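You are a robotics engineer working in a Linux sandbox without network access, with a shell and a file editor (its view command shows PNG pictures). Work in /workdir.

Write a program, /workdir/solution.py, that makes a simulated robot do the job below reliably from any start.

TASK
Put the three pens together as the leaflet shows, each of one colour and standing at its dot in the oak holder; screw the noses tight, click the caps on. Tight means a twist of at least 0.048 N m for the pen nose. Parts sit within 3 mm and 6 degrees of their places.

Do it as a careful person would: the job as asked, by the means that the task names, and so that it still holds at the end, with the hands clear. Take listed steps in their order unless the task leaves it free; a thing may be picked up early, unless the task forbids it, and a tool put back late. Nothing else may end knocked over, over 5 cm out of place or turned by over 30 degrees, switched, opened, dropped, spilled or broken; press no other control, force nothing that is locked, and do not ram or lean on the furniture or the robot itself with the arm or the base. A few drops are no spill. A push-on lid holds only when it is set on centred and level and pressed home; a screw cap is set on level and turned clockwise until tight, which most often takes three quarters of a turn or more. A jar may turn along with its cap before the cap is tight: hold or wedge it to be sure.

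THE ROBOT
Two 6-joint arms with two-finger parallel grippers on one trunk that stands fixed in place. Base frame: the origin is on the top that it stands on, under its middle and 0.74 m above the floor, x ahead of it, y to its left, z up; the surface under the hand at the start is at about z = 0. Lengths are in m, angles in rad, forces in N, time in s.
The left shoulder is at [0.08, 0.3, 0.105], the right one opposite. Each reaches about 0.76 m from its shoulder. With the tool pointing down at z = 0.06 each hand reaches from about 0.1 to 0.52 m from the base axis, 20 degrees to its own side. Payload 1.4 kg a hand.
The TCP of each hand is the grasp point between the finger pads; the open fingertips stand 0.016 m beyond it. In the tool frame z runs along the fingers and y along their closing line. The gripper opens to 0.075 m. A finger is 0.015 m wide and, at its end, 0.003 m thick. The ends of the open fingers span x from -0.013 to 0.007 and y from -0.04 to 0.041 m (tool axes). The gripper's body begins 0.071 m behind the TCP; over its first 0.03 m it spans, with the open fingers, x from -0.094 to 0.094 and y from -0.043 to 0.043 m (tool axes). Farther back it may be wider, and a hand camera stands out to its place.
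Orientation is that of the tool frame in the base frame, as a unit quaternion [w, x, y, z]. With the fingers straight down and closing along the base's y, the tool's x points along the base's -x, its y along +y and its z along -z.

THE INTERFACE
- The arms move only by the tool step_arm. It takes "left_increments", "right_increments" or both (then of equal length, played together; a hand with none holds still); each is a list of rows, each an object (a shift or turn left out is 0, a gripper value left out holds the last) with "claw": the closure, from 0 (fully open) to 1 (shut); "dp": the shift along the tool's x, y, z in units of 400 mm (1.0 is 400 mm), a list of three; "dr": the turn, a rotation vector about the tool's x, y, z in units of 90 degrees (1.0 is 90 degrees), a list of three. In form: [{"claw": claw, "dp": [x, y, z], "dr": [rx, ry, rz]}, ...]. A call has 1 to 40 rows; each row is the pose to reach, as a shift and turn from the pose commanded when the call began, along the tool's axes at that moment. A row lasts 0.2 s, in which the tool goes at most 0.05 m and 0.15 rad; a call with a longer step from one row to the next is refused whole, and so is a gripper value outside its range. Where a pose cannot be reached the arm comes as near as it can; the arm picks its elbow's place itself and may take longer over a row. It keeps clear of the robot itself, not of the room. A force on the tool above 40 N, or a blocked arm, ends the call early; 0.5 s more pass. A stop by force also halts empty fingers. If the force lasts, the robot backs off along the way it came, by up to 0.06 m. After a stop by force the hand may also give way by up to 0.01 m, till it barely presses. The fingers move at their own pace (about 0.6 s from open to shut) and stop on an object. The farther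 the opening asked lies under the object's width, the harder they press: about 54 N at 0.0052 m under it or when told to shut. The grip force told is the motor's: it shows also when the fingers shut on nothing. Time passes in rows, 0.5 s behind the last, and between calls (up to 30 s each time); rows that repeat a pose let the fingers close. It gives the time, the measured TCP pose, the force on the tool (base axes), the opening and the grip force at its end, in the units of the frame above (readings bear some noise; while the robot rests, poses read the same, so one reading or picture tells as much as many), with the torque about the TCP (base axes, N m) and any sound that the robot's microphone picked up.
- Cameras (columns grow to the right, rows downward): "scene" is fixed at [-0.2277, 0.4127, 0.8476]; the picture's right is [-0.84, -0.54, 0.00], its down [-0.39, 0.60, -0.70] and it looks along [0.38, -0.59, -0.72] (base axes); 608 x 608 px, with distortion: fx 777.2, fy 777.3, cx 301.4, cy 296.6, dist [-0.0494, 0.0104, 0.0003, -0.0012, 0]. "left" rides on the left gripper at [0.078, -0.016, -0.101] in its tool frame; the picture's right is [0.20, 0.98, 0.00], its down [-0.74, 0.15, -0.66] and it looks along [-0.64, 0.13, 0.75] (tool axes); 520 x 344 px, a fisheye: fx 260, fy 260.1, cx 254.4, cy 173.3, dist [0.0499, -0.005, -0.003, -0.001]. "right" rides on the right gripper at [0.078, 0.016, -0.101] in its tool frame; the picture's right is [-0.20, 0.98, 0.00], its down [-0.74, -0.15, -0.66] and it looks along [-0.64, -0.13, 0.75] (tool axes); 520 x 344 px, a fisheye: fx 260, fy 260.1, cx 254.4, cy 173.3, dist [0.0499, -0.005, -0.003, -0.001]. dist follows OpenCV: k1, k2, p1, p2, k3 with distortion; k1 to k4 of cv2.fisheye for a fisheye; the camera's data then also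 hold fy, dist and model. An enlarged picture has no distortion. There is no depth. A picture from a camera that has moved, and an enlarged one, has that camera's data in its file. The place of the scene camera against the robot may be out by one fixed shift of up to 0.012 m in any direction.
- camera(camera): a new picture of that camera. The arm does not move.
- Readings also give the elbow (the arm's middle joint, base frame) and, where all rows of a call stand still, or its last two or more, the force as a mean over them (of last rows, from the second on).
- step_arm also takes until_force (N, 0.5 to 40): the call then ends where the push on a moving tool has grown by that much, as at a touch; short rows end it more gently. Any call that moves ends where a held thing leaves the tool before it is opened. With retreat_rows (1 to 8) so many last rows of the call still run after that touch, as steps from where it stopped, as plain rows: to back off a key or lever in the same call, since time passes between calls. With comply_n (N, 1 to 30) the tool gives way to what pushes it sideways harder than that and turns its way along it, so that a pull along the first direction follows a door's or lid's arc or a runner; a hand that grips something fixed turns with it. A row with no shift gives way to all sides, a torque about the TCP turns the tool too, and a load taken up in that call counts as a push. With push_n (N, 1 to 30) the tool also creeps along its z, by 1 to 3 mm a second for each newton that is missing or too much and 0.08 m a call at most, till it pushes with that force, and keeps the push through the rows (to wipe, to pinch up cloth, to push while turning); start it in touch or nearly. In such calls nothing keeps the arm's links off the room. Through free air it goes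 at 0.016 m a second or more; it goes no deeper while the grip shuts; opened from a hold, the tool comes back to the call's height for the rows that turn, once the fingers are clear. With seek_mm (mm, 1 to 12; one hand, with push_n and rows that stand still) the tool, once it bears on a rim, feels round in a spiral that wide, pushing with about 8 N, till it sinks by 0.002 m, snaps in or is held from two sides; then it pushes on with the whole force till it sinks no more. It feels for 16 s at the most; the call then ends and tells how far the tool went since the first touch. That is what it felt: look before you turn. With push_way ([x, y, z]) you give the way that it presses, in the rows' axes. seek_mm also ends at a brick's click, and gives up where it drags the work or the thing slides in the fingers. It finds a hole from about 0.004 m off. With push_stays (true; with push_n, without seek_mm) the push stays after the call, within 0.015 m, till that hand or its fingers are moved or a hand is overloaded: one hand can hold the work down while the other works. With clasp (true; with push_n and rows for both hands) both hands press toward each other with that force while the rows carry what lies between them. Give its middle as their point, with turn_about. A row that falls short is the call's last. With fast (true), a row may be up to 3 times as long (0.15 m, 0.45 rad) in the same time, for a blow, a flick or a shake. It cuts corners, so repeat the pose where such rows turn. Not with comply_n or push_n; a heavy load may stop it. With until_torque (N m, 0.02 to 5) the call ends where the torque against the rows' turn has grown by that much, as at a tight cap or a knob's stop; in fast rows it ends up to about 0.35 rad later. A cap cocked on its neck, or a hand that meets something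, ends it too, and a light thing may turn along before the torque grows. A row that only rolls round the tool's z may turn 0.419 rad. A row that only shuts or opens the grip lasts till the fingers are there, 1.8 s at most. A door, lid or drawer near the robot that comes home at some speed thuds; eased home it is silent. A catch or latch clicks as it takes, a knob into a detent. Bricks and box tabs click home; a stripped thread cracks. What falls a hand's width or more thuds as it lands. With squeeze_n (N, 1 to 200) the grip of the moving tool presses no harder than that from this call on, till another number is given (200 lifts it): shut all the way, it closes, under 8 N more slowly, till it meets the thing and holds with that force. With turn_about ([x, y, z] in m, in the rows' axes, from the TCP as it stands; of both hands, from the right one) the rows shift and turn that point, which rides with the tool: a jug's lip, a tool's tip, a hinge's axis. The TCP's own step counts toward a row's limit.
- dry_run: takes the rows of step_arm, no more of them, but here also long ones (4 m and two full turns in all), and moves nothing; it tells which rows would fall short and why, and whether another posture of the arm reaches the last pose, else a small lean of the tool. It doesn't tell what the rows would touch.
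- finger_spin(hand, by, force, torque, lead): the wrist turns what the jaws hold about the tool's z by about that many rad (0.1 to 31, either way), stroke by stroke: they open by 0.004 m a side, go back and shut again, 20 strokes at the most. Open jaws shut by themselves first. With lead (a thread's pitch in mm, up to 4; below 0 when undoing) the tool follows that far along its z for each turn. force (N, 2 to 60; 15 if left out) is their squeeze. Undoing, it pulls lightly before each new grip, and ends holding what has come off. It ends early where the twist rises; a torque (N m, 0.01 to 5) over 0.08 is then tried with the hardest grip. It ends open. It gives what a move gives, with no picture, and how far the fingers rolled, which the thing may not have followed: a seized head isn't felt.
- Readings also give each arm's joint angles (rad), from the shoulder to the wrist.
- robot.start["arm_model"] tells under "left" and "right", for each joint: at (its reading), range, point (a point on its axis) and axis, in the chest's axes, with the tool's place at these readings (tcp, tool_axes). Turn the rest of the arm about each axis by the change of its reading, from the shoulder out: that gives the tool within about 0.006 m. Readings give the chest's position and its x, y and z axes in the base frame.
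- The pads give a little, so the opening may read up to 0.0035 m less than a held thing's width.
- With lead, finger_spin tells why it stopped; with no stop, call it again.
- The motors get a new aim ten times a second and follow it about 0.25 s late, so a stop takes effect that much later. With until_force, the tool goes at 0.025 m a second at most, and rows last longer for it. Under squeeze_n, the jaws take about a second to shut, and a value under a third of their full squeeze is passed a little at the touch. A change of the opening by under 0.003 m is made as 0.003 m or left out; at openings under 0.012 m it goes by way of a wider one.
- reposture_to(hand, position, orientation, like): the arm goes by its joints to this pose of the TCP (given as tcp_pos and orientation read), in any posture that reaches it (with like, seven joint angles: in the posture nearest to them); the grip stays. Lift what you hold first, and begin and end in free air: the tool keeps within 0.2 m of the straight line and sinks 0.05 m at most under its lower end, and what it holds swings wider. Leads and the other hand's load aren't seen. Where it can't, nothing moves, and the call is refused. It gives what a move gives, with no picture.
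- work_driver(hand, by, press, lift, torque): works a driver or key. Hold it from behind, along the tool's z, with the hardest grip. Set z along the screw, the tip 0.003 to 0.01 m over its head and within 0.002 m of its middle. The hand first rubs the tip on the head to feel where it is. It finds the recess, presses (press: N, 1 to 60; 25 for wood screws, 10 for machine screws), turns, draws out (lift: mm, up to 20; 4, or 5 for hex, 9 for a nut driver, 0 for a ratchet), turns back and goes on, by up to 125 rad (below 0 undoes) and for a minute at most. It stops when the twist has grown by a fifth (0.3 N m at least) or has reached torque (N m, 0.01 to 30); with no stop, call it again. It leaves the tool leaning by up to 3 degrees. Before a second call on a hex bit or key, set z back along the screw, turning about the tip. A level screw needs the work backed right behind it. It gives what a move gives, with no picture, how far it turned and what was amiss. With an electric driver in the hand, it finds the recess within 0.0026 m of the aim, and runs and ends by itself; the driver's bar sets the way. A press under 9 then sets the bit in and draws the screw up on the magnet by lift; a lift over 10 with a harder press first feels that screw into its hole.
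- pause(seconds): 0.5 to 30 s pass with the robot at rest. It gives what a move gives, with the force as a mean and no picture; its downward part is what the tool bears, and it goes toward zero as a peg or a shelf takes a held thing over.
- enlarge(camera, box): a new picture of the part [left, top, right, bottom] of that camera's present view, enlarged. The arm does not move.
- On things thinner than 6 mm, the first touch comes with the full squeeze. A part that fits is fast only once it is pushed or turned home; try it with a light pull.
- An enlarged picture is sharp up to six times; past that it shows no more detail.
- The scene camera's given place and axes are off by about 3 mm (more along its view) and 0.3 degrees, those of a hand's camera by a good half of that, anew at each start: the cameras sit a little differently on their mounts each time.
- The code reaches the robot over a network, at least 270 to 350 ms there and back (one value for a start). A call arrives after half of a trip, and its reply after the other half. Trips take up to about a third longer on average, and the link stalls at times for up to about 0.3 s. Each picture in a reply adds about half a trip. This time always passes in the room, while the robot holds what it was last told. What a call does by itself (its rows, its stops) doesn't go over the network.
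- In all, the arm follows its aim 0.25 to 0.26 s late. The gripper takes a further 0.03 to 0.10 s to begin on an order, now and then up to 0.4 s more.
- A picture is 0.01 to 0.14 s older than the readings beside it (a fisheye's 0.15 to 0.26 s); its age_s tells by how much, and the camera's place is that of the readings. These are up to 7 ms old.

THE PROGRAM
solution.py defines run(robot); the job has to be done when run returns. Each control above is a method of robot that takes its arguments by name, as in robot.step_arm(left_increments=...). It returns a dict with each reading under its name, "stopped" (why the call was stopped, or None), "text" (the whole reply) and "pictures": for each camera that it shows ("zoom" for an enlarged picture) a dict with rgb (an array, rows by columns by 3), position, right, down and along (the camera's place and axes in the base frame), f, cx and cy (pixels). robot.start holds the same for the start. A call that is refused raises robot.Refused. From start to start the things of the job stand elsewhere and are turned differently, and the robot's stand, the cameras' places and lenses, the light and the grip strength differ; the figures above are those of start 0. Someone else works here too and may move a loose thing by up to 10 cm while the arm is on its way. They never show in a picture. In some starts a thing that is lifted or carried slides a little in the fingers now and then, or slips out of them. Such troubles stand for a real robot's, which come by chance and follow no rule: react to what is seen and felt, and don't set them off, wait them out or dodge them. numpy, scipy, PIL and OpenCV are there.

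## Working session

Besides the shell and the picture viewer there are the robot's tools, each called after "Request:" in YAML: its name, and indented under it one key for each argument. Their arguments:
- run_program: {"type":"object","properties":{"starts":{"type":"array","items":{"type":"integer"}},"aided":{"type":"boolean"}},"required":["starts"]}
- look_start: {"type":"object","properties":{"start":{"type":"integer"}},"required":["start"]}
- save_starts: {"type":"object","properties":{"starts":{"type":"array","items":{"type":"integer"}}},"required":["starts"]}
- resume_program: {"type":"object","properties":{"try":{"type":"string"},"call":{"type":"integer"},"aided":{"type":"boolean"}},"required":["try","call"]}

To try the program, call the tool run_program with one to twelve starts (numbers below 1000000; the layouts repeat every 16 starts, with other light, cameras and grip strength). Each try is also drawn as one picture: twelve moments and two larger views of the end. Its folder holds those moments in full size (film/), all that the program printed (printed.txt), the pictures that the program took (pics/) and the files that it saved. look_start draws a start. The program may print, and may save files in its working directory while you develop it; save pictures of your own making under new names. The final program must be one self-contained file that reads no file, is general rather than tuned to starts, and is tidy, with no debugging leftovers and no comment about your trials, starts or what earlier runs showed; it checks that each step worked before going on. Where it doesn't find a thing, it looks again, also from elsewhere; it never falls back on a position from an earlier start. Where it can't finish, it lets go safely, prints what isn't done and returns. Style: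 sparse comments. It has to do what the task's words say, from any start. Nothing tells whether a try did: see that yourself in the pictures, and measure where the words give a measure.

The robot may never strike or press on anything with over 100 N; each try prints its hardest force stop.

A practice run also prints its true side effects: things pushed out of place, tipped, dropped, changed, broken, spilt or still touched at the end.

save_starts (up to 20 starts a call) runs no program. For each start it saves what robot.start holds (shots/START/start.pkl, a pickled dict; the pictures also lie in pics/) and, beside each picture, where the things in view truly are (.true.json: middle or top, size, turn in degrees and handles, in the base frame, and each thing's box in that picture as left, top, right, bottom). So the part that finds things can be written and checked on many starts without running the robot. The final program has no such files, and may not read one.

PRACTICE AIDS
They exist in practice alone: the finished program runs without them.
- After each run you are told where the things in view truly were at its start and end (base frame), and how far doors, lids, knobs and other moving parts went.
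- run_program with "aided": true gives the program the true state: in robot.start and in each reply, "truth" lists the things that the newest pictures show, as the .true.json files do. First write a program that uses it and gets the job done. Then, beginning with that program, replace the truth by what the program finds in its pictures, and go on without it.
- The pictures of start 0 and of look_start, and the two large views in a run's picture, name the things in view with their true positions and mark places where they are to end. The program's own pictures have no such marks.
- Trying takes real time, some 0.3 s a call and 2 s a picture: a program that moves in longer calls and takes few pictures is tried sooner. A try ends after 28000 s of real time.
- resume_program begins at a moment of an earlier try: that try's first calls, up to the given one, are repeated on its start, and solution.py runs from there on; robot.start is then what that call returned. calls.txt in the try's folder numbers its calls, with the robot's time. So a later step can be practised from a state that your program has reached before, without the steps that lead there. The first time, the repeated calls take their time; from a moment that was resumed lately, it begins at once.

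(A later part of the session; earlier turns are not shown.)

```bash
cd /workdir && cat src/d_arm.py src/e_bench.py
```

```text
class Arm:
    """One arm and its camera. Poses are true ones unless they are called read or commanded."""

    def __init__(self, robot, side):
        self.robot, self.side = robot, side
        self.kin = Kinematics(robot.start, side)
        self.q = self.kin.rest
        self.note(robot.start)
        self.command = self.read
        self.aim = self.last_seen = self.q
        self.lens = View(robot.start["pictures"][side])
        self.mount = inv(self.read) @ self.lens.T
        self.bias = np.zeros(6)
        # How far each joint stops short of its aim after moving down or up.
        self.lag = np.array([[-0.01, -0.01, -0.02, -0.015, -0.012, -0.013], [0.008, 0.01, 0.02, 0.015, 0.012, 0.013]])

    def note(self, reply):
        w, x, y, z = reply[self.side + "_orientation"]
        self.read = pose(Rotation.from_quat([x, y, z, w]).as_matrix(), reply[self.side + "_tcp_pos"])
        self.q = self.kin.inverse(self.read, self.q)[0]
        self.angles = list(reply[self.side + "_joint angles"])
        self.gap = reply[self.side + "_finger_gap"]
        self.force = np.array(reply[self.side + "_wrist_force"])
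        self.twist = reply[self.side + "_ft_torque"][2]
        return reply

    @property
    def T(self):
        return self.kin.forward(self.q + self.bias)

    def seen_at(self, T):
        self.bias = self.kin.inverse(T, self.q + self.bias)[0] - self.q
        self.last_seen = self.q

    def solid(self, T, gap):
        points = gripper_solid(gap, self.mount[:3, 3])
        return np.c_[apply(T, points[:, :3]), points[:, 3]]

    def way_since_seen(self):
        return np.abs(self.q - self.last_seen).max()

    def doubt(self, rough):
        """Weights for the camera's pose error, which grows with the way since it was last seen."""
        T, axes, points = self.kin.chain(self.q + self.bias)
        J = np.vstack([np.cross(axes, (T @ self.mount)[:3, 3] - points).T, axes.T])
        way = 1 if rough else self.way_since_seen()
        spread = min(0.001 + 0.01 * way, 0.012) ** 2 * J @ J.T + np.diag([0.0001 + 0.001 * way] * 3 + [0.0005] * 3) ** 2
        return np.linalg.inv(np.linalg.cholesky(spread))

    def joints(self, T, near=None):
        """The joint readings at the true pose T, and their margin to the limits."""
        q, margin = self.kin.inverse(T, None if near is None else near + self.bias)
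        q = q - self.bias
        if margin > -1:
            margin = min((q - self.kin.limits[:, 0]).min(), (self.kin.limits[:, 1] - q).min())
        return q, margin

    def rows(self, aims, gap=None):
        rows = []
        for q in aims:
            step = inv(self.command) @ self.kin.forward(q)
            rows.append({"dp": (step[:3, 3] / 0.4).tolist(), "dr": (rotvec(step[:3, :3]) / (np.pi / 2)).tolist()})
            if gap is not None:
                rows[-1]["claw"] = float(np.clip(1 - gap / 0.075, 0, 1))
        return rows

    def play(self, aims, gap=None, **options):
        aims = np.clip(aims, self.kin.limits[:, 0] + 0.003, self.kin.limits[:, 1] - 0.003)
        jump = difference(self.kin.forward(aims[0]), self.command)
        count = int(max(np.linalg.norm(jump[:3]) / 0.035, np.linalg.norm(jump[3:]) / 0.12))
        aims = np.vstack([np.linspace(self.aim, aims[0], count + 2)[1:-1], aims])
        for first in range(0, len(aims), 40):
            some = aims[first:first + 40]
            reply = self.note(self.robot.step_arm(**{self.side + "_increments": self.rows(some, gap)}, **options))
            self.aim = some[-1]
            self.command = self.kin.forward(self.aim)
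            if reply["stopped"] or "out of reach" in reply["text"]:
                self.aim, self.command = self.q, self.read
                break
        return reply

    def line(self, q, T, step):
        """Joint readings along the straight way from q to the true pose T."""
        start = self.kin.forward(q + self.bias)
        d = difference(T, start)
        count = int(max(1, np.ceil(np.linalg.norm(d[:3]) / step), np.ceil(np.linalg.norm(d[3:]) / 0.1)))
        way = []
        for t in np.arange(1, count + 1) / count:
            q = self.joints(pose(rot(t * d[3:]) @ start[:3, :3], start[:3, 3] + t * d[:3]), q)[0]
            way.append(q)
        return way

    def follow(self, way, gap=None, learn=True, **options):
        """Go through these joint readings, leading each joint by its friction."""
        way = np.array(way)
        steps = np.diff(np.vstack([self.q, way]), axis=0)
        left = way[-1] - self.q
        lead = np.where(np.abs(steps) > 0.002, np.sign(steps), np.sign(left) * (np.abs(left) > 0.002))
        aims = way + self.lag.mean(0) + lead * np.diff(self.lag, axis=0) / 2
        start = self.q
        reply = self.play([*aims, aims[-1], aims[-1]], gap, **options)
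        if learn and not reply["stopped"] and "out of reach" not in reply["text"]:
            for j in np.flatnonzero(lead[-1]):
                miss = np.clip(way[-1, j] - self.q[j], -0.02, 0.02)
                stuck = abs(self.q[j] - start[j]) < 0.001
                self.lag[int(lead[-1, j] > 0), j] += miss if stuck else 0.6 * miss
            self.lag = np.clip(self.lag, [[-0.045], [0.002]], [[-0.002], [0.045]])
        return reply

    def go(self, *poses, step=0.02, **options):
        way = [self.q]
        for T in poses:
            way += self.line(way[-1], T, step)
        return self.follow(way[1:], **options)

    def sweep(self, *corners):
        """Joint readings from the present ones through the corners, in steps that a row can take."""
        way = [self.q]
        for q in corners:
            far = np.linalg.norm(self.kin.forward(q)[:3, 3] - self.kin.forward(way[-1])[:3, 3])
            way += list(np.linspace(way[-1], q, 2 + int(max(np.linalg.norm(q - way[-1]) / 0.085, far / 0.018)))[1:])
        return way[1:]

    def settle(self, T, tolerance, tries=4):
        for _ in range(tries):
            miss = difference(self.T, T)
            if np.linalg.norm(miss[:3]) < tolerance and np.linalg.norm(miss[3:]) < 0.012:
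                break
            self.go(T, step=0.004)

    def push(self, force, rows=3, **options):
        """Press straight down with that force."""
        way = (self.T[:3, :3].T @ -UP).tolist()
        reply = self.note(self.robot.step_arm(**{self.side + "_increments": [{"dp": [0, 0, 0]}] * rows},
                                              push_n=force, push_way=way, **options))
        self.aim, self.command = self.q, self.read
        return reply

    def jaws(self, gap, **options):
        return self.play([self.aim] * 3, gap, **options)

    def approach(self, T, drop=0.002):
        """Come down to T with every joint arriving from the same side, so that its friction repeats."""
        q = self.joints(T, self.q)[0]
        back = self.joints(shift(UP * drop) @ T, q)[0] - q
        back = np.where(np.abs(back) < 0.005, np.where(back < -0.001, -0.005, 0.005), back)
        return self.follow([q + back] * 3 + [q + back / 2, q])

    def leaning(self, T):
        """Joint readings at T's place, with the tool leaning outward as far as the joints need."""
        axis = np.cross(unit((T[:3, 3] - self.kin.base) * [1, 1, 0]), UP)
        for lean in np.arange(0, 0.7, 0.07):
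            q, margin = self.joints(pose(rot(axis * lean) @ T[:3, :3], T[:3, 3]))
            if margin > 0.06:
                return q

    def passes(self, way):
        return "fall short" not in self.robot.dry_run(**{self.side + "_increments": self.rows(way)})["text"]

    def reaches(self, *poses):
        """Whether the arm gets to all these true poses, clear of its limits and of the robot."""
        way, margins = zip(*(self.joints(T) for T in poses))
        return min(margins) > 0.03 and self.passes(way)

    def resync(self):
        """After calls that move the command by themselves: command a known pose again."""
        x, y, z, w = Rotation.from_matrix(self.read[:3, :3]).as_quat()
        self.aim, self.command = self.q, self.read
        self.note(self.robot.reposture_to(hand=self.side, position=self.read[:3, 3].tolist(),
                                          orientation=[w, x, y, z], like=self.angles))

    def picture(self, around=None, size=0):
        """The whole view, or an enlarged one about a point in the camera's frame."""
        if around is None:
            view = View(self.robot.camera(camera=self.side)["pictures"][self.side])
        else:
            limit = np.array(self.lens.rgb.shape[1::-1])
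            corner = np.clip(self.lens.pixels(around) - size / 2, 0, limit - size)
            box = [int(v) for v in (*corner, *(corner + size))]
            view = View(self.robot.enlarge(camera=self.side, box=box)["pictures"]["zoom"])
        self.read = view.T @ inv(self.mount)
        self.q = self.kin.inverse(self.read, self.q)[0]
        return view


def coloured_spots(view, camera):
    """For each colour, the rays (base frame) to the patches of that colour."""
    spots = {}
    for colour in COLOURS:
        mask = (cv2.blur(tint(view.rgb, colour), (2, 2), anchor=(1, 1)) > 0.16).astype(np.uint8)
        _, _, stats, centres = cv2.connectedComponentsWithStats(mask)
        rays = view.rays(centres[1:][(stats[1:, 4] > 8) & (stats[1:, 4] < 2500)]) @ camera[:3, :3].T
        spots[colour] = rays[rays[:, 2] < -0.3]
    return spots


def guess_fixtures(view, camera):
    """Fixtures whose rows would explain three evenly spaced patches of the three colours."""
    spots, eye = coloured_spots(view, camera), camera[:3, 3]
    for name in FIXTURES:
        model = Fixture(name)
        points = {row: {c: eye + rays * (model.colour_height(row) - eye[2]) / rays[:, 2:] for c, rays in spots.items()}
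                  for row in model.rows}
        row = next(iter(model.rows))
        for order in itertools.permutations(COLOURS):
            for A, B, C in itertools.product(*(points[row][c] for c in order)):
                if abs(np.linalg.norm(C - A) / model.pitch - 2) > 0.35 or np.linalg.norm(A + C - 2 * B) > 0.016:
                    continue
                R = rot(UP * (heading(C - A) - np.pi / 2))
                T = pose(R, ((A + B + C) / 3 - R @ model.place(row, 1)) * [1, 1, 0])
                colours = {row: order}
                for other in list(model.rows)[1:]:
                    near = [{c: np.linalg.norm((X - apply(T, model.place(other, i)))[:, :2], axis=1).min(initial=0.022)
                             for c, X in points[other].items()} for i in range(3)]
                    best = min(itertools.permutations(COLOURS), key=lambda o: sum(n[c] for n, c in zip(near, o)))
                    if sum(n[c] < 0.018 for n, c in zip(near, best)) >= 2:
                        colours[other] = best
                if len(colours) == len(model.rows):
                    yield Fixture(name, T, colours)


class Bench:
    """What stands where, as the hand cameras have seen it."""

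    def __init__(self, right, left):
        self.right, self.left = right, left
        self.fixtures, self.parts = {}, []
        self.held, self.hold = None, np.eye(4)
        self.middles = [0.0]

    def part(self, kind, colour):
        return next(p for p in self.parts if (p.kind, p.colour) == (kind, colour))

    def carry_along(self):
        if self.held:
            self.held.T = self.right.T @ self.hold

    def visible(self, thing, camera, arm):
        """The thing's outline (base frame) without what the parts and the hands hide."""
        eye = camera[:3, 3]
        outline = Outline().join(thing.outline(apply(inv(thing.T), eye)), thing.T)
        hidden = np.zeros(len(outline.X), bool)
        for part in self.parts:
            if part is not thing:
                hidden |= part.hides(eye, outline.X)
        rays, far = unit(outline.X - eye)[:, None], np.linalg.norm(outline.X - eye, axis=1)[:, None]
        steps = np.arange(0.06, 0.17, 0.002)
        P = apply(arm.mount @ inv(camera), eye + rays * steps[:, None])
        hidden |= ((gripper_distance(P, arm.gap) < 0.0015) & (steps < far)).any(1)
        if arm is self.left:
            P = apply(inv(self.right.T), outline.X[:, None] - rays * np.arange(0, 0.1, 0.002)[:, None])
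            hidden |= (gripper_distance(P, self.right.gap) < 0.001).any(1)
        return Outline().join(outline, keep=~hidden)

    def scene(self, fixture, camera, arm, skip=None):
        outline = self.visible(fixture, camera, arm)
        for part in self.parts if fixture.name != "holder" else ():
            if part.fixture is fixture and part is not skip:
                outline.join(self.visible(part, camera, arm))
        return outline

    def sightings(self, view):
        """The fixtures in a picture of the right hand, each with the camera's pose in its frame."""
        arm, best = self.right, {}
        camera = arm.T @ arm.mount
        for fixture in guess_fixtures(view, camera):
            self.parts = fixture.stock()
            U, share, count = fit([view], inv(camera), lambda U: self.scene(fixture, inv(U), arm),
                                  lambda U: difference(inv(U), camera) / ([0.015] * 3 + [0.06] * 3), (9, 6, 4, 2))
            if share > 0.55: dbg('  guess', fixture.name, fixture.T[:2, 3], share, count)  #D
            if share > 0.66 and count > max(110, best.get(fixture.name, [0])[0]):
                best[fixture.name] = count, fixture, arm.q, inv(U @ fixture.T)
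        self.parts = []
        return list(best.values())

    def arrange(self, sightings):
        """Place the fixtures, together with the joints' offsets, so that all sightings agree."""
        arm = self.right
        self.fixtures = {fixture.name: fixture for _, fixture, _, _ in sorted(sightings, key=lambda s: s[0])}
        names = list(self.fixtures)

        def places(x):
            return {n: pose(rot(UP * a), [px, py, 0]) for n, (px, py, a) in zip(names, x[6:].reshape(-1, 3))}

        def errors(x):
            misses = [difference(arm.kin.forward(q + x[:6]) @ arm.mount, places(x)[fixture.name] @ camera)
                      for _, fixture, q, camera in sightings]
            return np.r_[(np.array(misses) / ([0.003] * 3 + [0.012] * 3)).ravel(), x[:6] / 0.04]

        first = [v for f in self.fixtures.values() for v in (*f.T[:2, 3], heading(f.T[:3, 0]))]
        x = least_squares(errors, np.r_[np.zeros(6), first], loss="soft_l1").x
        arm.bias = x[:6]
        for name, T in places(x).items():
            self.fixtures[name].T = T
        self.parts = [part for fixture in self.fixtures.values() for part in fixture.stock()]
        self.holder = self.fixtures["holder"]
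        dbg('arranged', x[:6] * 57.3, x[6:].reshape(-1, 3) * [1e3, 1e3, 57.3], np.abs(errors(x)).max())  #D

    def look(self, fixture, arm=None, zoom=None, skip=None):
        """Find the hand's true pose from the fixture's edges; zoom is a point and a width to enlarge."""
        arm = arm or self.right
        views = [arm.picture()]
        camera = arm.T @ arm.mount
        self.carry_along()

        def refit(T, rough, reaches):
            weights = arm.doubt(rough)
            return fit(views, T, lambda U: self.scene(fixture, inv(U), arm, skip),
                       lambda U: weights @ difference(inv(U), camera), reaches)

        for rough in (arm.way_since_seen() > 0.3, True):
            T = inv(camera)
            if rough:
                marks = [m for t in (*self.fixtures.values(), *self.parts) if t is not self.held for m in t.marks()]
                T = best_turn(views[0], [(apply(T, X), c) for X, c in marks], rad(9), rad(4)) @ T
            T, share, count = refit(T, rough, (9, 6, 4, 2) if rough else (6, 3, 2))
            dbg('  look', arm.side, fixture.name, rough, share, count, difference(inv(T), camera) * ([1e3] * 3 + [57.3] * 3))  #D
            if share > 0.55 and count > 40:
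                break
        else:
            overlay(views[0], T, self.scene(fixture, inv(T), arm, skip), 'lost')  #D
            raise Trouble(f"the {arm.side} camera does not find the {fixture.name}")
        if zoom:
            X = apply(T, zoom[0])
            views.append(arm.picture(X, max(58, int(zoom[1] * arm.lens.f[0] / np.linalg.norm(X)))))
            T = refit(T, rough, (2, 2))[0]
        arm.seen_at(inv(T) @ inv(arm.mount))
        self.carry_along()
        keep(self, arm, views)  #D
        return views[-1]

    def sight(self, arm, view, part, height, span, lean=0.004):
        """Where the part's point at that height shows, against where it is thought to be.

        Gives two ways across the line of sight (sideways, upward), the offsets along them,
        its lean as a rotation vector, and the share of its outline that was found.
        """
        camera = arm.T @ arm.mount
        anchor = part.T @ shift(UP * height)
        outline = Outline().join(self.visible(part, camera, arm), inv(anchor))
        if len(outline.X) < 6:
            return np.zeros((2, 3)), np.zeros(2), np.zeros(3), 0.0
        start = inv(camera) @ anchor
        ray, axis = unit(start[:3, 3]), start[:3, 2]
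        side = unit(np.cross(axis, ray))
        ways, turns = np.array([side, np.cross(ray, side), ray]), np.array([side, np.cross(axis, side), axis])

        def prior(U):
            d = difference(U, start)
            return np.r_[ways @ d[:3] / [span, span, 1e-5], turns @ d[3:] / [1e-4, lean, 1e-4]]

        T, share, count = fit([view], best_shift(view, start, outline, span) @ start, lambda U: outline, prior, (4, 2, 2))
        d = difference(T, start)
        dbg('    sight', arm.side, str(part), share, count, ways[:2] @ d[:3] * 1e3, 'lean', turns[1] @ d[3:] * 57.3)  #D
        overlay(view, T, outline, arm.side[0] + part.kind)  #D
        return ways[:2] @ camera[:3, :3].T, ways[:2] @ d[:3], camera[:3, :3] @ d[3:], share

    def compare(self, target, height, span):
        """See the held part's foot and the target from both hands; errors common to both cancel."""
        part = self.held
        middle = (part.at(0) + target.at(height)) / 2 if target else part.at(0)
        width = 0.045 + (abs(part.at(0)[2] - middle[2]) * 2)
        arms = self.right, self.left
        views = [self.look(self.holder, arm, (middle, width)) for arm in arms]
        rise = 0.0
        for thing, z in ([(target, height)] if target else []) + [(part, 0.0)]:
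            above = self.sight(self.right, views[0], thing, z, span)
            beside = self.sight(self.left, views[1], thing, z, span, 0.05 if thing is part and part.kind != "nose" else 0.004)
            if min(above[3], beside[3]) < 0.3:
                raise Trouble(f"the {thing} does not show where it should")
            move = np.linalg.solve([above[0][0], *beside[0]], [above[1][0], *beside[1]])
            if thing is target:
                rise = move[2]
                target.T = shift(move - UP * rise) @ target.T
            else:
                part.T = pose(rot(beside[2]) @ part.T[:3, :3], part.at(0) + move - UP * rise)
        self.hold = inv(self.right.T) @ part.T
        self.middles.append(apply(self.hold, UP * part.grip)[1])
        dbg('  hold', apply(self.hold, UP * part.grip) * 1e3, self.hold[:3, 2] * 57.3, 'rise', rise * 1e3)  #D

    def grasp(self, yaw, pitch, X):
        """The hand's pose that has X midway between the pads."""
        return tool(yaw, pitch, X) @ shift([0, -np.median(self.middles), 0])

    def holding(self, yaw, pitch, X):
        """The hand's pose that has the held part upright with its foot at X."""
        R = tool(yaw, pitch)[:3, :3]
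        R = swing(R @ self.hold[:3, 2], UP) @ R
        return pose(R, X - R @ self.hold[:3, 3])

    def obstacles(self, arm, ignore=()):
        other = self.left if arm is self.right else self.right
        things = [t for t in (*self.fixtures.values(), *self.parts)
                  if t not in ignore and not (t is self.held and arm is self.right)]
        return np.vstack([t.solid() for t in things] + [other.solid(other.T, other.gap)])

    def clearance(self, arm, T, gap, obstacles):
        """How far the hand and its load, at T, stay from the obstacles and from the table."""
        hand = arm.solid(T, gap)
        balls = hand[-1:]
        if self.held and arm is self.right:
            load = self.held.solid()
            balls = np.vstack([balls, np.c_[apply(T @ self.hold @ inv(self.held.T), load[:, :3]), load[:, 3]]])
        apart = np.linalg.norm(balls[:, None, :3] - obstacles[:, :3], axis=2) - balls[:, 3:] - obstacles[:, 3]
        fingers = gripper_distance(apply(inv(T), obstacles[:, :3]), gap) - obstacles[:, 3]
        return min(apart.min(), fingers.min(), (hand[:, 2] - hand[:, 3]).min())

    def room_behind(self, arm, T, gap):
        """How far the hand stays from the leaflet, should its easel stand right behind the fixtures."""
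        back = self.holder.T[:3, 0] * np.sign(self.holder.T[0, 0])
        edge = max((apply(f.T, f.corners()) @ back).max() for f in self.fixtures.values())
        hand = arm.solid(T, gap)
        return (0.89 * (edge + 0.5 * hand[:, 2] - hand[:, :3] @ back) - hand[:, 3]).min()

    def risk(self, arm, poses, gap, ignore=()):
        """Zero for poses well clear of everything, about one where the hand touches."""
        obstacles = self.obstacles(arm, ignore)
        near = min(self.clearance(arm, T, gap, obstacles) for T in poses)
        behind = min(self.room_behind(arm, T, gap) for T in poses)
        return max(0, 1 - near / 0.02) ** 2 + 0.2 * max(0, 1 - behind / 0.015)
```

```bash
cd /workdir && cat src/f_job.py dev/harness.py dev/main.py dev/build.sh dev/off.py
```

```text
OPEN = 0.03
PITCH = {"barrel": rad(20), "refill": rad(20), "nose": 0.0, "cap": rad(10)}
TIGHT = 0.048
SCREW_PRESS = 28

# Places (x, y, yaw) of the right hand from which it searches the table.
LOOKOUTS = [(0.2, -0.36, -80), (0.2, -0.13, -80), (0.2, -0.19, 80), (0.19, 0.0, 90), (0.19, 0.05, 80)]
MORE_LOOKOUTS = [(0.16, 0.09, 90), (0.22, -0.05, 60), (0.22, -0.12, 90), (0.22, -0.25, 90), (0.22, -0.2, -60),
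                 (0.22, -0.3, -90), (0.22, -0.43, -80), (0.16, -0.5, 0)]


class Job:
    def __init__(self, robot):
        self.robot = robot
        self.right, self.left = Arm(robot, "right"), Arm(robot, "left")
        self.bench = Bench(self.right, self.left)
        self.done = []
        self.watching = None

    def survey(self):
        arm, bench = self.right, self.bench
        sightings = bench.sightings(arm.lens)
        for number, (x, y, yaw) in enumerate(LOOKOUTS + MORE_LOOKOUTS):
            if number >= len(LOOKOUTS) and len({s[1].name for s in sightings}) == len(FIXTURES):
                break
            q = arm.leaning(tool(rad(yaw), 0, [x, y, 0.16]))
            if q is not None and arm.passes(arm.sweep(q)):
                arm.follow(arm.sweep(q))
                sightings += bench.sightings(arm.picture())
        missing = set(FIXTURES) - {s[1].name for s in sightings}
        if missing:
            raise Trouble("could not find the " + " and the ".join(sorted(missing)))
        bench.arrange(sightings)

    def travel(self, arm, T, gap=None):
        """Go to T over everything, by the safest of some ways that the arm can take."""
        bench, start = self.bench, arm.T
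        end = arm.joints(T)[0]
        ways = [arm.sweep(end)]
        for rise, bulge in itertools.product((0, 0.02, 0.04, 0.06, 0.09, 0.12), (0, 0.025, -0.025)):
            height = min(start[2, 3], T[2, 3]) + rise
            tops = [arm.leaning(shift(UP * max(0, height - U[2, 3])) @ U) for U in (start, T)]
            if all(q is not None for q in tops):
                middle = arm.kin.forward(np.mean(tops, 0) + arm.bias)
                out = unit((middle[:3, 3] - arm.kin.base) * [1, 1, 0])
                over = arm.leaning(shift(out * bulge) @ middle)
                if over is not None:
                    ways.append(arm.sweep(tops[0], over, tops[1], end))

        def cost(way):
            poses = [arm.kin.forward(q + arm.bias) for q in way]
            between = [U for U in poses if min(np.linalg.norm((U - E)[:2, 3]) for E in (start, T)) > 0.008]
            return bench.risk(arm, between or poses[-1:], max(arm.gap, gap or 0)) + 0.001 * len(way)

        for value, way in sorted(((cost(way), way) for way in ways), key=lambda c: c[0])[:8]:
            if value < 0.9 and arm.passes(way):
                dbg('travel', arm.side, T[:3, 3], 'cost', value, len(way), 'top', max(arm.kin.forward(q)[2, 3] for q in way))  #D
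                arm.follow(way, gap)
                return
        dbg('costs', sorted(round(cost(w), 2) for w in ways))  #D
        raise Trouble(f"the {arm.side} arm finds no free way")

    def stand_aside(self):
        """Take the left hand out of the right one's way."""
        arm = self.left
        T = tool(0, rad(10), arm.kin.base + [0.15, 0.07, 0.16])
        if self.watching is None:
            arm.follow(arm.sweep(arm.leaning(T)))
        elif self.watching >= 0:
            self.travel(arm, T)
        self.watching = -1

    def watch(self, index):
        """Bring the left camera to a side view of that pen's place."""
        arm, bench = self.left, self.bench
        if self.watching == index:
            return
        hole = self.hole(index) * [1, 1, 0]
        row = bench.holder.T[:3, 1] * np.sign(bench.holder.T[:3, 1] @ (arm.kin.base - hole))
        probe = hole + np.linspace(0.07, 0.12, 6)[:, None] * UP
        others = [p for p in bench.parts if np.linalg.norm(p.at(0)[:2] - hole[:2]) > 0.02 and p is not bench.held]
        options = []
        for turn, far in itertools.product(rad([0, 7, -7, 14]), (0.2, 0.23)):
            way = rot(UP * turn) @ row
            T = tool(heading(-way), rad(40), hole + way * far + UP * 0.145)
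            hidden = sum(p.hides((T @ arm.mount)[:3, 3], probe).mean() for p in others)
            options.append((bench.risk(arm, [T], arm.gap) + 0.3 * hidden + far + 0.1 * abs(turn), T))
        self.travel(arm, self.first_in_reach(arm, [(cost, [T], T) for cost, T in options]))
        self.watching = index
        bench.look(bench.holder, arm)

    def first_in_reach(self, arm, options):
        """Of (cost, poses, result), the result with the least cost whose poses the arm reaches."""
        for cost, poses, result in sorted(options, key=lambda o: o[0]):
            if cost < 1.3 and arm.reaches(*poses):
                dbg('choice', arm.side, cost, heading(-poses[0][:3, 0]) * 57.3, poses[0][:3, 3])  #D
                return result
        raise Trouble(f"the {arm.side} arm cannot reach that place")

    def hole(self, index):
        return apply(self.bench.holder.T, self.bench.holder.place("hole", index))

    def seat(self, kind, index):
        return shift(self.hole(index) * [1, 1, 0] + UP * SEATS[kind])

    def fetch(self, part, index):
        """Pick the part up. Gives the hand's yaw against the part's fixture."""
        arm, bench, rack = self.right, self.bench, part.fixture
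        pitch, facing = PITCH[part.kind], heading(rack.T[:3, 0])
        over = max(p.at(p.length)[2] for p in bench.parts if p.fixture is rack) + 0.032 - part.at(part.grip)[2]
        options = []
        # A cap's clip lies along its rack's x: the pads must miss it.
        for turn in rad([-34, -17, 0, 17, 34] if part.kind == "cap" else np.arange(-120, 121, 15)):
            G = bench.grasp(facing + turn, pitch, part.at(part.grip))
            poses = [shift(UP * over) @ G, G]
            cost = bench.risk(arm, poses, OPEN, [part, rack]) - 0.1 * min(0.3, *(arm.joints(T)[1] for T in poses))
            if part.kind == "cap":
                poses += [tool(heading(bench.holder.T[:3, 0]) + turn, pitch, self.hole(index) + UP * z) for z in (0.08, 0.135)]
            options.append((cost, poses, (turn, G)))
        turn, G = self.first_in_reach(arm, options)
        self.travel(arm, shift(UP * over) @ G, OPEN)
        bench.look(rack)
        for height, tolerance in ((part.length - part.grip + 0.024, 0.002), (0.012, 0.002), (0, 0.001)):
            arm.go(shift(UP * height) @ G, step=0.007)
            bench.look(rack)
            arm.settle(shift(UP * height) @ G, tolerance)
        arm.jaws(0, squeeze_n=200)
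        dbg('shut', str(part), arm.gap * 1e3, difference(arm.T, G)[:3] * 1e3)  #D
        if abs(arm.gap - (2 * part.radius - 0.0012)) > 0.0015:
            arm.jaws(OPEN)
            raise Trouble(f"the fingers did not close on the {part}")
        bench.look(rack, skip=part)
        bench.held, bench.hold = part, inv(arm.T) @ part.T
        arm.go(shift(UP * (part.shown[0] + 0.014)) @ arm.T, step=0.005)
        part.shown[0] = 0
        bench.carry_along()
        return turn

    def bring(self, part, index, mouth, turns=rad([0, -15, 15, 30, -30])):
        """Carry the part to above the pen's place, whose top is at the height mouth."""
        arm, bench = self.right, self.bench
        facing, pitch, place = heading(bench.holder.T[:3, 0]), PITCH[part.kind], self.hole(index) * [1, 1, 0]
        pen = [p for p in bench.parts if np.linalg.norm(p.at(0)[:2] - place[:2]) < 0.02]
        lowest = SEATS[part.kind] + 0.024 * (part.kind == "refill")
        options = []
        for rank, turn in enumerate(turns):
            poses = [bench.holding(facing + turn, pitch, place + UP * z) for z in (mouth + 0.012, lowest)]
            options.append((bench.risk(arm, poses, OPEN, [bench.holder, *pen]) + 0.03 * rank, poses, turn))
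        self.yaw = facing + self.first_in_reach(arm, options)
        self.travel(arm, bench.holding(self.yaw, pitch, place + UP * (mouth + 0.012)))
        bench.look(bench.holder)
        self.watch(index)

    def holding(self, X, z):
        return self.bench.holding(self.yaw, PITCH[self.bench.held.kind], [X[0], X[1], z])

    def align(self, index, target, height, z, tolerance, span=0.002):
        """Hold the part's foot at the height z, over the target's point or over the hole."""
        bench, part = self.bench, self.bench.held
        for attempt in range(9):
            X = target.at(height) if target else self.hole(index)
            self.right.approach(self.holding(X, z))
            bench.compare(target, height, span if attempt == 0 else 0.002)
            X = target.at(height) if target else self.hole(index)
            miss = part.at(0) - [X[0], X[1], z]
            dbg('align', str(part), attempt, miss * 1e3, 'tilt', part.T[:2, 2] * 57.3)  #D
            truth(X)  #D
            if np.hypot(*miss[:2]) < tolerance * (1 + attempt / 8) and abs(miss[2]) < 0.0015 and part.T[2, 2] > np.cos(rad(1.5)):
                break
        return X

    def lower(self, X, z):
        """Lower the part's foot toward the height z. Gives by how much it stays above."""
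        self.right.go(self.holding(X, z), step=0.002, learn=False)
        self.bench.carry_along()
        dbg('lower', z, (self.bench.held.at(0) - [X[0], X[1], z]) * 1e3, 'F', self.right.force)  #D
        return self.bench.held.at(0)[2] - z

    def feel_in(self, X, mouth, depth):
        """Let the part feel its way into the opening under it. Tells whether it went that deep."""
        arm, bench = self.right, self.bench
        if self.lower(X, mouth - 0.006) > 0.003:
            arm.push(10, seek_mm=3)
            arm.resync()
            bench.look(bench.holder)
            dbg('seek', (bench.held.at(0) - X) * 1e3, bench.held.at(0)[2])  #D
            if bench.held.at(0)[2] > mouth - 0.004:
                return False
        return bench.held.at(0)[2] < mouth - depth or self.lower(X, mouth - depth) < 0.006

    def let_go(self, index):
        arm, bench, part = self.right, self.bench, self.bench.held
        arm.resync()
        arm.jaws(OPEN)
        bench.held = None
        self.seated(part, index)
        self.withdraw(part.at(part.length)[2])

    def withdraw(self, top):
        arm = self.right
        arm.go(shift(UP * max(0.005, top + 0.024 - arm.T[2, 3])) @ arm.T, step=0.006)

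    def seated(self, part, index):
        """Note the part as sitting in its pen, with what it covers and what covers it."""
        bench = self.bench
        part.T, part.fixture = self.seat(part.kind, index), bench.holder
        pen = [p for p in bench.parts if p.colour == part.colour and p.fixture is bench.holder]
        for p in pen:
            p.T = self.seat(p.kind, index)
            p.shown = [max(0, bench.holder.top - SEATS[p.kind]), p.length]
            if p.kind == "refill":
                p.shown[0] = SEATS["barrel"] + SHAPES["barrel"]["length"] - SEATS["refill"]

    def check_seat(self, part, tolerance):
        bench = self.bench
        height = (max(part.band[0], part.shown[0]) + part.band[1]) / 2
        view = bench.look(bench.holder, self.left, (part.at(height), 0.075))
        _, offset, lean, share = bench.sight(self.left, view, part, height, 0.004, 0.02)
        dbg('CHECK', str(part), offset * 1e3, np.linalg.norm(lean) * 57.3, share)  #D
        truth(part.at(0))  #D
        if share < 0.3 or abs(offset[1]) > tolerance or abs(offset[0]) > 0.003:
            raise Trouble(f"the {part} does not sit in its place")

    def insert(self, part, index):
        """A barrel into its hole, or a refill into its barrel."""
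        bench = self.bench
        barrel = bench.part("barrel", part.colour) if part.kind == "refill" else None
        mouth = barrel.at(barrel.length)[2] if barrel else bench.holder.top
        self.stand_aside()
        self.fetch(part, index)
        self.bring(part, index, mouth)
        self.align(index, barrel, 0.066, mouth + 0.008, 0.002, span=0.008)
        for _ in range(4):
            X = self.align(index, barrel, 0.066, mouth + 0.0025, 0.0005)
            if self.feel_in(X, mouth, part.grip - 0.022 if barrel else 0.027):
                break
            self.right.go(self.holding(X, mouth + 0.006), step=0.003)
        else:
            raise Trouble(f"the {part} does not go in")
        self.let_go(index)
        self.check_seat(part, 0.002)

    def mount_nose(self, nose, index):
        arm, bench = self.right, self.bench
        barrel, refill = bench.part("barrel", nose.colour), bench.part("refill", nose.colour)
        tip, stub = refill.at(refill.length)[2], barrel.at(barrel.length)[2]
        self.fetch(nose, index)
        self.bring(nose, index, tip, rad([30, 15, 45, 0]))
        for attempt in range(6):
            X = self.align(index, refill, 0.078, tip + 0.004, 0.0007, span=0.006)
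            aside = 0.0015 * min(attempt, 1) * np.array([np.cos(2.4 * attempt), np.sin(2.4 * attempt), 0])
            if self.lower(X + aside, tip - 0.018) < 0.003:
                break
            arm.go(self.holding(X, tip + 0.004), step=0.003)
        else:
            raise Trouble(f"the {nose} does not pass over the refill")
        refill.shown = [0, 0]
        for _ in range(8):
            X = self.align(index, barrel, 0.066, stub + 0.002, 0.0003)
            self.lower(X, stub - 0.009)
            self.yaw -= rad(15)
            if self.lower(X, stub - 0.009) < 0.005:
                break
            arm.go(self.holding(X, stub + 0.003), step=0.003, learn=False)
            self.yaw += rad(15)
        else:
            raise Trouble(f"the {nose} does not go onto the thread")
        ck(self, 'on_' + nose.colour)  #D
        self.screw(nose, index)

    def stroke_range(self, X):
        """The yaws between which the hand can turn about the upright line through X."""
        arm, bench = self.right, self.bench
        pen = [p for p in bench.parts if np.linalg.norm(p.at(0)[:2] - X[:2]) < 0.02]
        ends = [self.yaw, self.yaw]
        for end, step in ((0, -rad(15)), (1, rad(15))):
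            while ends[1] - ends[0] < rad(119):
                poses = [bench.grasp(ends[end] + step, 0, X - UP * down) for down in (0, 0.04)]
                if ends[end] + step < self.yaw - rad(46) or bench.risk(arm, poses[:1], OPEN, pen) > 0.6 or not arm.reaches(*poses):
                    break
                ends[end] += step
        dbg('range', np.array(ends) * 57.3)  #D
        return ends

    def stroke(self, X, first, last, depth):
        """Turn clockwise while pressing down. Gives the mean press and twist."""
        arm, bench = self.right, self.bench
        arm.go(bench.grasp(first, 0, X - UP * depth), step=0.003, learn=False)
        felt = []
        for yaw in np.linspace(first, last, 8)[1:]:
            way = arm.line(arm.aim, bench.grasp(yaw, 0, X - UP * depth), 0.01)
            stopped = arm.play([*way, way[-1], way[-1]])["stopped"]
            felt.append((arm.force[2], arm.twist))
            if stopped:
                break
        arm.resync()
        return np.mean(felt[1:] or felt, 0)

    def screw(self, nose, index):
        """Screw the nose home. The press keeps the barrel from turning until the twist is well past tight."""
        arm, bench = self.right, self.bench
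        X = self.seat("nose", index)[:3, 3] + UP * (nose.grip + 0.001)
        low, high = self.stroke_range(X)
        depth, twists = 0.02, []
        if self.yaw > low + 0.1:
            self.stroke(X, self.yaw, low, 0.012)
        bench.held = None
        self.seated(nose, index)
        for number in range(24):
            arm.jaws(0.024)
            G = bench.grasp(high, 0, X)
            arm.go(G)
            bench.look(bench.holder)
            arm.settle(G, 0.0012)
            arm.jaws(0, squeeze_n=54)
            press, twist = self.stroke(X, high, low, depth)
            depth = min(0.045, depth * np.clip(SCREW_PRESS / max(press, 1), 0.7, 1.4))
            twists.append(twist)
            gain = twist - np.median(twists[:5])
            dbg('stroke', number, 'press', press, 'twist', twist, 'gain', gain, 'depth', depth)  #D
            truth(X, True)  #D
            if number > 5 and min(twists[-2:]) - np.median(twists[:5]) > TIGHT:
                break
        else:
            raise Trouble(f"the {nose} does not come tight")
        arm.jaws(OPEN)
        self.withdraw(SEATS["refill"] + SHAPES["refill"]["length"])
        self.check_seat(nose, 0.0015)

    def mount_cap(self, cap, index):
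        arm, bench = self.right, self.bench
        nose, tip = bench.part("nose", cap.colour), SEATS["refill"] + SHAPES["refill"]["length"]
        turn = self.fetch(cap, index)
        self.bring(cap, index, tip, [turn])
        for _ in range(4):
            X = self.align(index, nose, 0.012, tip + 0.006, 0.001, span=0.006)
            if self.lower(X, tip - 0.014) < 0.004 and self.lower(X, SEATS["cap"] + 0.001) < 0.006:
                break
            arm.go(self.holding(X, tip + 0.006), step=0.003)
        else:
            raise Trouble(f"the {cap} does not go over the nose")
        if not any("snap" in arm.push(force, rows=8)["text"] for force in (18, 24, 30, 30)):
            raise Trouble(f"the {cap} does not click")
        self.let_go(index)
        self.check_seat(cap, 0.0015)

    def steps(self):
        """The leaflet's order; among the pens, the one farthest from the left camera first."""
        order = sorted(range(3), key=lambda i: -np.linalg.norm(self.hole(i) - self.left.kin.base))
        return [(self.bench.part(kind, self.bench.holder.colours["dot"][i]), i) for kind in SHAPES for i in order]

    def assemble(self):
        for part, index in self.steps():
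            if part not in self.done:
                ck(self, '%02d' % len(self.done))  #D
                {"nose": self.mount_nose, "cap": self.mount_cap}.get(part.kind, self.insert)(part, index)
                self.done.append(part)


# ---------------- development harness ----------------
import pickle as _pk, time as _time, os as _os, sys as _sys, traceback as _tb
np.set_printoptions(precision=4, suppress=True, linewidth=200)
_LOG=[];_VIEWS=[];_S={'n':0,'clock':0,'pic':0,'truth':[]}
class _Rob:
    def __init__(s,r): s._r=r; s.start=r.start; s.Refused=r.Refused
    def __getattr__(s,name):
        f=getattr(s._r,name)
        def g(**k):
            _S['n']+=1
            r=f(**k)
            _S['clock']=r.get('clock',_S['clock'])
            if r.get('truth'): _S['truth']=r['truth']
            _LOG.append((_S['n'],name,k,{a:b for a,b in r.items() if a!='pictures'}))
            if name not in('camera','enlarge','dry_run'):
                ex=[l for l in r['text'].split('\n') if l.split(':')[0].split('_')[0] not in('left','right','clock','chest position','chest axes','truth') and 'allow a turn' not in l]
                if ex or r['stopped']: dbg('  <%s>'%name,ex or r['stopped'])
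            return r
        return g
_F=None
def dbg(*a):
    global _F
    if _F is None:_F=open('dbg.txt','w')
    print('%d|%.0f|'%(_S['n'],_S['clock']),*[x.round(2) if isinstance(x,np.ndarray) else round(float(x),3) if isinstance(x,(float,np.floating)) else x for x in a],file=_F,flush=True)
_CL=('Job','Arm','Kinematics','View','Part','Fixture','Outline','Bench')
def _dump(obj,f):
    class P(_pk.Pickler):
        def persistent_id(s,o):
            if isinstance(o,_Rob): return 'robot'
            return o.__name__ if isinstance(o,type) and o.__name__ in _CL else None
        def reducer_override(s,o):
            if type(o).__name__ in _CL and not isinstance(o,type):
                d=vars(o)
                if type(o).__name__=='View': d=dict(d,rgb=d['rgb'].astype(np.uint8) if o.__dict__.get('kept') else np.zeros(d['rgb'].shape[:2]+(0,),np.uint8))
                return (object.__new__,(type(o),),d)
            return NotImplemented
    P(f).dump(obj)
def _load(f,robot=None):
    class U(_pk.Unpickler):
        def persistent_load(s,n): return robot if n=='robot' else globals()[n]
    return U(f).load()
def ck(job,name):
    with open('ck_%s.pkl'%name,'wb') as f:_dump((job,_S['n']),f)
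    dbg('CHECKPOINT',name,'call',_S['n'])
def restore(path,robot):
    job,_S['n']=_load(open(path,'rb'),robot)
    return job
def keep(bench,arm,views):
    if KEEP and len(views)>1:
        for v in views:v.kept=True
        _os.makedirs('kept',exist_ok=True)
        with open('kept/%04d.pkl'%_S['n'],'wb') as f:_dump((bench,arm,views),f)
def truth(X,fresh=False):
    if not _S['truth']: return
    if fresh: _S['job'].left.picture(np.array([0,0,1.]),58)
    dbg('      T',' | '.join('%s %d %d z%d y%d t%d'%(t['name'][4:],t['centre'][0]*1e3+.5,np.floor(t['centre'][1]*1e3+.5),t['foot_top_z'][0]*1e3+.5,t['yaw'],t['tilt']) for t in _S['truth'] if np.hypot(t['centre'][0]-X[0],t['centre'][1]-X[1])<0.03 and t['name'].startswith('pen')))
def overlay(view,T,outline,name=None,k=None):
    if name and not OVERLAYS and name!='lost': return
    k=k or (2 if view.model else 1)
    im=cv2.resize(np.clip(255*(view.rgb/255)**0.75,0,255).astype(np.uint8),None,fx=k,fy=k,interpolation=cv2.INTER_CUBIC)
    X,uv,n,_=find_edges(view,T,outline,2)
    P=lambda a:tuple(np.round(((a+.5)*k-.5)*16).astype(int).tolist())
    for a in view.pixels(apply(T,outline.X)):
        if abs(a).max()<2000: cv2.circle(im,P(a),14,(255,0,255),-1,cv2.LINE_AA,4)
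    for a,m,nn in zip(view.pixels(apply(T,X)),uv,n):
        cv2.circle(im,P(a),16,(0,255,0) if abs((a-m)@nn)<1.5 else (255,255,0),-1,cv2.LINE_AA,4)
    if name: cv2.imwrite('ov_%04d_%s.jpg'%(_S['n'],name),im[...,::-1])
    return im
def run(robot):
    rob=_Rob(robot);t=_time.time()
    try: devrun(rob)
    except Exception as e:
        dbg('EXC',_tb.format_exc(limit=-5));print('EXC',repr(e))
    finally:
        dbg('real time',_time.time()-t,'cpu',_time.process_time())
        _pk.dump(_LOG,open('log.pkl','wb'))
KEEP=OVERLAYS=True
def devrun(robot):
    if CK: job=restore(CK,robot)
    else: job=Job(robot)
    _S['job']=job
    if not CK: job.survey()
    job.assemble()
#!/bin/bash
# usage: build.sh [run-prefix checkpoint [main file]]
cd /workdir; CK=None; [ -n "$2" ] && CK="'$(ls -d /workdir/runs/$1*|head -1)/ck_$2.pkl'" && grep "CHECKPOINT $2" runs/$1*/dbg.txt
(cat src/[a-f]_*.py dev/harness.py; echo "CK=$CK"; cat ${3:-dev/main.py}) > solution.py; python3 -m py_compile solution.py
import sys,pickle,glob
exec(''.join(open(f).read() for f in sorted(glob.glob('/workdir/src/[a-z]_*.py'))))
np.set_printoptions(precision=2,suppress=True,linewidth=200)
sys.path.insert(0,'/workdir/dev');from mont import mont
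def dbg(*a): print(*[x.round(3) if isinstance(x,np.ndarray) else round(float(x),3) if isinstance(x,(float,np.floating)) else x for x in a])
def toview(d):
    v=object.__new__(View);v.__dict__.update(d);v.rgb=v.rgb.astype(np.float32);return v
def rect(v,cam,O,xs,zs,k=20):
    e=unit(np.cross(UP,cam[:3,3]-O))
    x,z=np.meshgrid(np.arange(*xs,1/k),np.arange(zs[1],zs[0],-1/k))
    P=O*[1,1,0]+x[...,None]*1e-3*e+z[...,None]*1e-3*UP
    im=np.clip(255*(v.colours(v.pixels(apply(inv(cam),P)))/255)**0.7,0,255).astype(np.uint8).copy()
    for a in range(int(xs[0]),int(xs[1])):
        u=int((a-xs[0])*k);cv2.line(im,(u,0),(u,14 if a%5==0 else 6),(255,255,0))
    for a in range(int(zs[0]),int(zs[1])):
        u=int((zs[1]-a)*k);cv2.line(im,(0,u),(14 if a%5==0 else 6,u),(255,255,0))
        if a%5==0:cv2.putText(im,str(a),(16,u+4),0,0.4,(255,255,0))
    return im
```

```bash
cd /workdir && cat runs/033_start0/dbg.txt && ls runs/033_start0 runs/033_start0/kept && cat dev/mont.py dev/fake.py
```

```text
0|0|   guess cap rack [ 0.17 -0.4 ] 0.831 598
3|6|   guess cap rack [ 0.19 -0.39] 0.552 402
3|6|   guess cap rack [ 0.18 -0.39] 0.729 423
6|14|   guess holder [ 0.19 -0.16] 1.0 203
9|18|   guess barrel rack [0.18 0.08] 0.845 420
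12|21|   guess barrel rack [0.18 0.08] 0.812 380
12|21| arranged [ 0.   -0.19  0.32  0.3   0.2   1.67] [[ 184.24 -156.98    1.88]
 [ 182.34   78.42    1.44]
 [ 180.23 -396.18    1.6 ]] 1.082
12|21| CHECKPOINT 00 call 12
14|26| choice right 0.052 106.447 [0.21 0.13 0.14]
15|26| travel right [0.21 0.13 0.14] cost 0.011 11 top 0.163
17|31|   look right barrel rack True 0.803 188 [-2.15  0.05  0.   -0.68  0.26  0.26]
19|34|   look right barrel rack False 0.807 276 [-0.25  0.22 -1.45 -0.19  0.    0.  ]
23|40|   look right barrel rack False 0.784 268 [ 0.96 -0.84  0.06 -0.04  0.01 -0.18]
25|42|   look right barrel rack False 0.763 257 [ 0.1  -0.31  1.25  0.13 -0.02 -0.16]
27|46| shut green barrel 11.2 [-0.33  0.33  0.51]
28|46|   look right barrel rack False 0.798 210 [ 0.04  0.06 -0.45 -0.03  0.03 -0.05]
30|49| choice right 0.0 1.815 [ 0.19 -0.22  0.1 ]
31|49| travel right [ 0.19 -0.22  0.1 ] cost 0.034 34 top 0.19
33|58|   look right holder True 0.917 177 [ 2.21  2.34 -0.73  0.89 -0.9   0.82]
34|58| choice left 0.2 -88.123 [ 0.19 -0.02  0.14]
35|58| travel left [ 0.19 -0.02  0.14] cost 0.032 32 top 0.208
37|68|   look left holder True 0.988 248 [ 0.6  14.91 -5.36  3.73  0.9   0.66]
39|70|   look right holder False 0.924 194 [ 0.41 -0.26 -0.15 -0.14 -0.1  -0.13]
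41|70|   look left holder False 0.98 247 [ 0.02  0.05  0.01  0.01 -0.   -0.01]
42|70|     sight right green barrel 0.206 13 [-0.25  2.05] lean 0.071
42|70|     sight left green barrel 0.854 70 [1.92 1.22] lean -1.082
42|70| EXC Traceback (most recent call last):
  File "solution.py", line 1310, in devrun
    job.assemble()
    ~~~~~~~~~~~~^^
  File "solution.py", line 1223, in assemble
    {"nose": self.mount_nose, "cap": self.mount_cap}.get(part.kind, self.insert)(part, index)
    ~~~~~~~~~~~~~~~~~~~~~~~~~~~~~~~~~~~~~~~~~~~~~~~~~~~~~~~~~~~~~~~~~~~~~~~~~~~~^^^^^^^^^^^^^
  File "solution.py", line 1099, in insert
    self.align(index, barrel, 0.066, mouth + 0.008, 0.002, span=0.008)
    ~~~~~~~~~~^^^^^^^^^^^^^^^^^^^^^^^^^^^^^^^^^^^^^^^^^^^^^^^^^^^^^^^^
  File "solution.py", line 1030, in align
    bench.compare(target, height, span if attempt == 0 else 0.002)
    ~~~~~~~~~~~~~^^^^^^^^^^^^^^^^^^^^^^^^^^^^^^^^^^^^^^^^^^^^^^^^^
  File "solution.py", line 815, in compare
    raise Trouble(f"the {thing} does not show where it should")
<run_path>.Trouble: the green barrel does not show where it should

42|70| real time 29.479 cpu 4.405
runs/033_start0:
calls.txt
ck_00.pkl
dbg.txt
film
film.png
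kept
log.pkl
ov_0042_lbarrel.jpg
ov_0042_rbarrel.jpg
pics
printed.txt
solution.py

runs/033_start0/kept:
0040.pkl
0042.pkl
import sys
from PIL import Image, ImageDraw
def mont(files,out='pics/m.png',cols=3,w=520):
    ims=[Image.open(f).convert('RGB') if isinstance(f,str) else Image.fromarray(f) for f in files]
    ims=[i.resize((w,int(i.height*w/i.width)),Image.LANCZOS) for i in ims]
    h=max(i.height for i in ims); rows=(len(ims)+cols-1)//cols
    W=Image.new('RGB',(w*min(cols,len(ims)),h*rows))
    for k,i in enumerate(ims):
        W.paste(i,(w*(k%cols),h*(k//cols)))
        ImageDraw.Draw(W).text((w*(k%cols)+3,h*(k//cols)+3),files[k].split('/')[-1] if isinstance(files[k],str) else str(k),fill=(255,255,0))
    W.save(out)
if __name__=='__main__':
    mont(sys.argv[3:],cols=int(sys.argv[1]),w=int(sys.argv[2]))
# kinematic stand-in: tests planning without the simulator
exec(open('solution.py').read())
import pickle,time
def dbg(*a): print(*[x.round(3) if isinstance(x,np.ndarray) else round(float(x),3) if isinstance(x,(float,np.floating)) else x for x in a])
ck=lambda *a:None
class R: start=pickle.load(open('shots/0/start.pkl','rb'))
def play(s,aims,gap=None,**o):
    assert (np.array(aims)>s.kin.limits[:,0]-0.05).all() and (np.array(aims)<s.kin.limits[:,1]+0.05).all(),aims[-1]
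    s.q=s.aim=np.array(aims[-1]);s.read=s.command=s.kin.forward(s.q)
    if gap is not None: s.gap=gap or 2*cur[0].radius-0.0012
    s.force=np.array([0,0,28]);cur[1]+=1;s.twist=0.06 if cur[1]<90 else 0.14
    return {'stopped':None,'text':''}
Arm.play=play;Arm.passes=lambda s,w:True;Arm.resync=lambda s:None;Arm.push=lambda s,*a,**k:{'text':'snap'}
Arm.follow=lambda s,way,gap=None,learn=True,**o:s.play(way,gap)
Bench.look=lambda s,*a,**k:s.carry_along();Bench.compare=lambda s,*a:s.carry_along();Job.check_seat=lambda *a:None
job=Job(R);b=job.bench
for n,y,c in(('holder',-0.16,{'dot':'green red blue'}),('barrel rack',0.075,{'barrel':'red blue green','refill':'blue red green'}),('cap rack',-0.395,{'cap':'green blue red','nose':'blue green red'})):
    b.fixtures[n]=Fixture(n,shift([0.185,y,0]),{k:v.split() for k,v in c.items()});b.parts+=b.fixtures[n].stock()
b.holder=b.fixtures['holder']
job.right.q=job.right.leaning(tool(rad(80),0,[0.19,0.05,0.16]))
f=Job.fetch;cur=[None,0]
def fetch(s,p,i): cur[:]=p,0;print('==',p,round(time.process_time()));return f(s,p,i)
Job.fetch=fetch
job.assemble()
```

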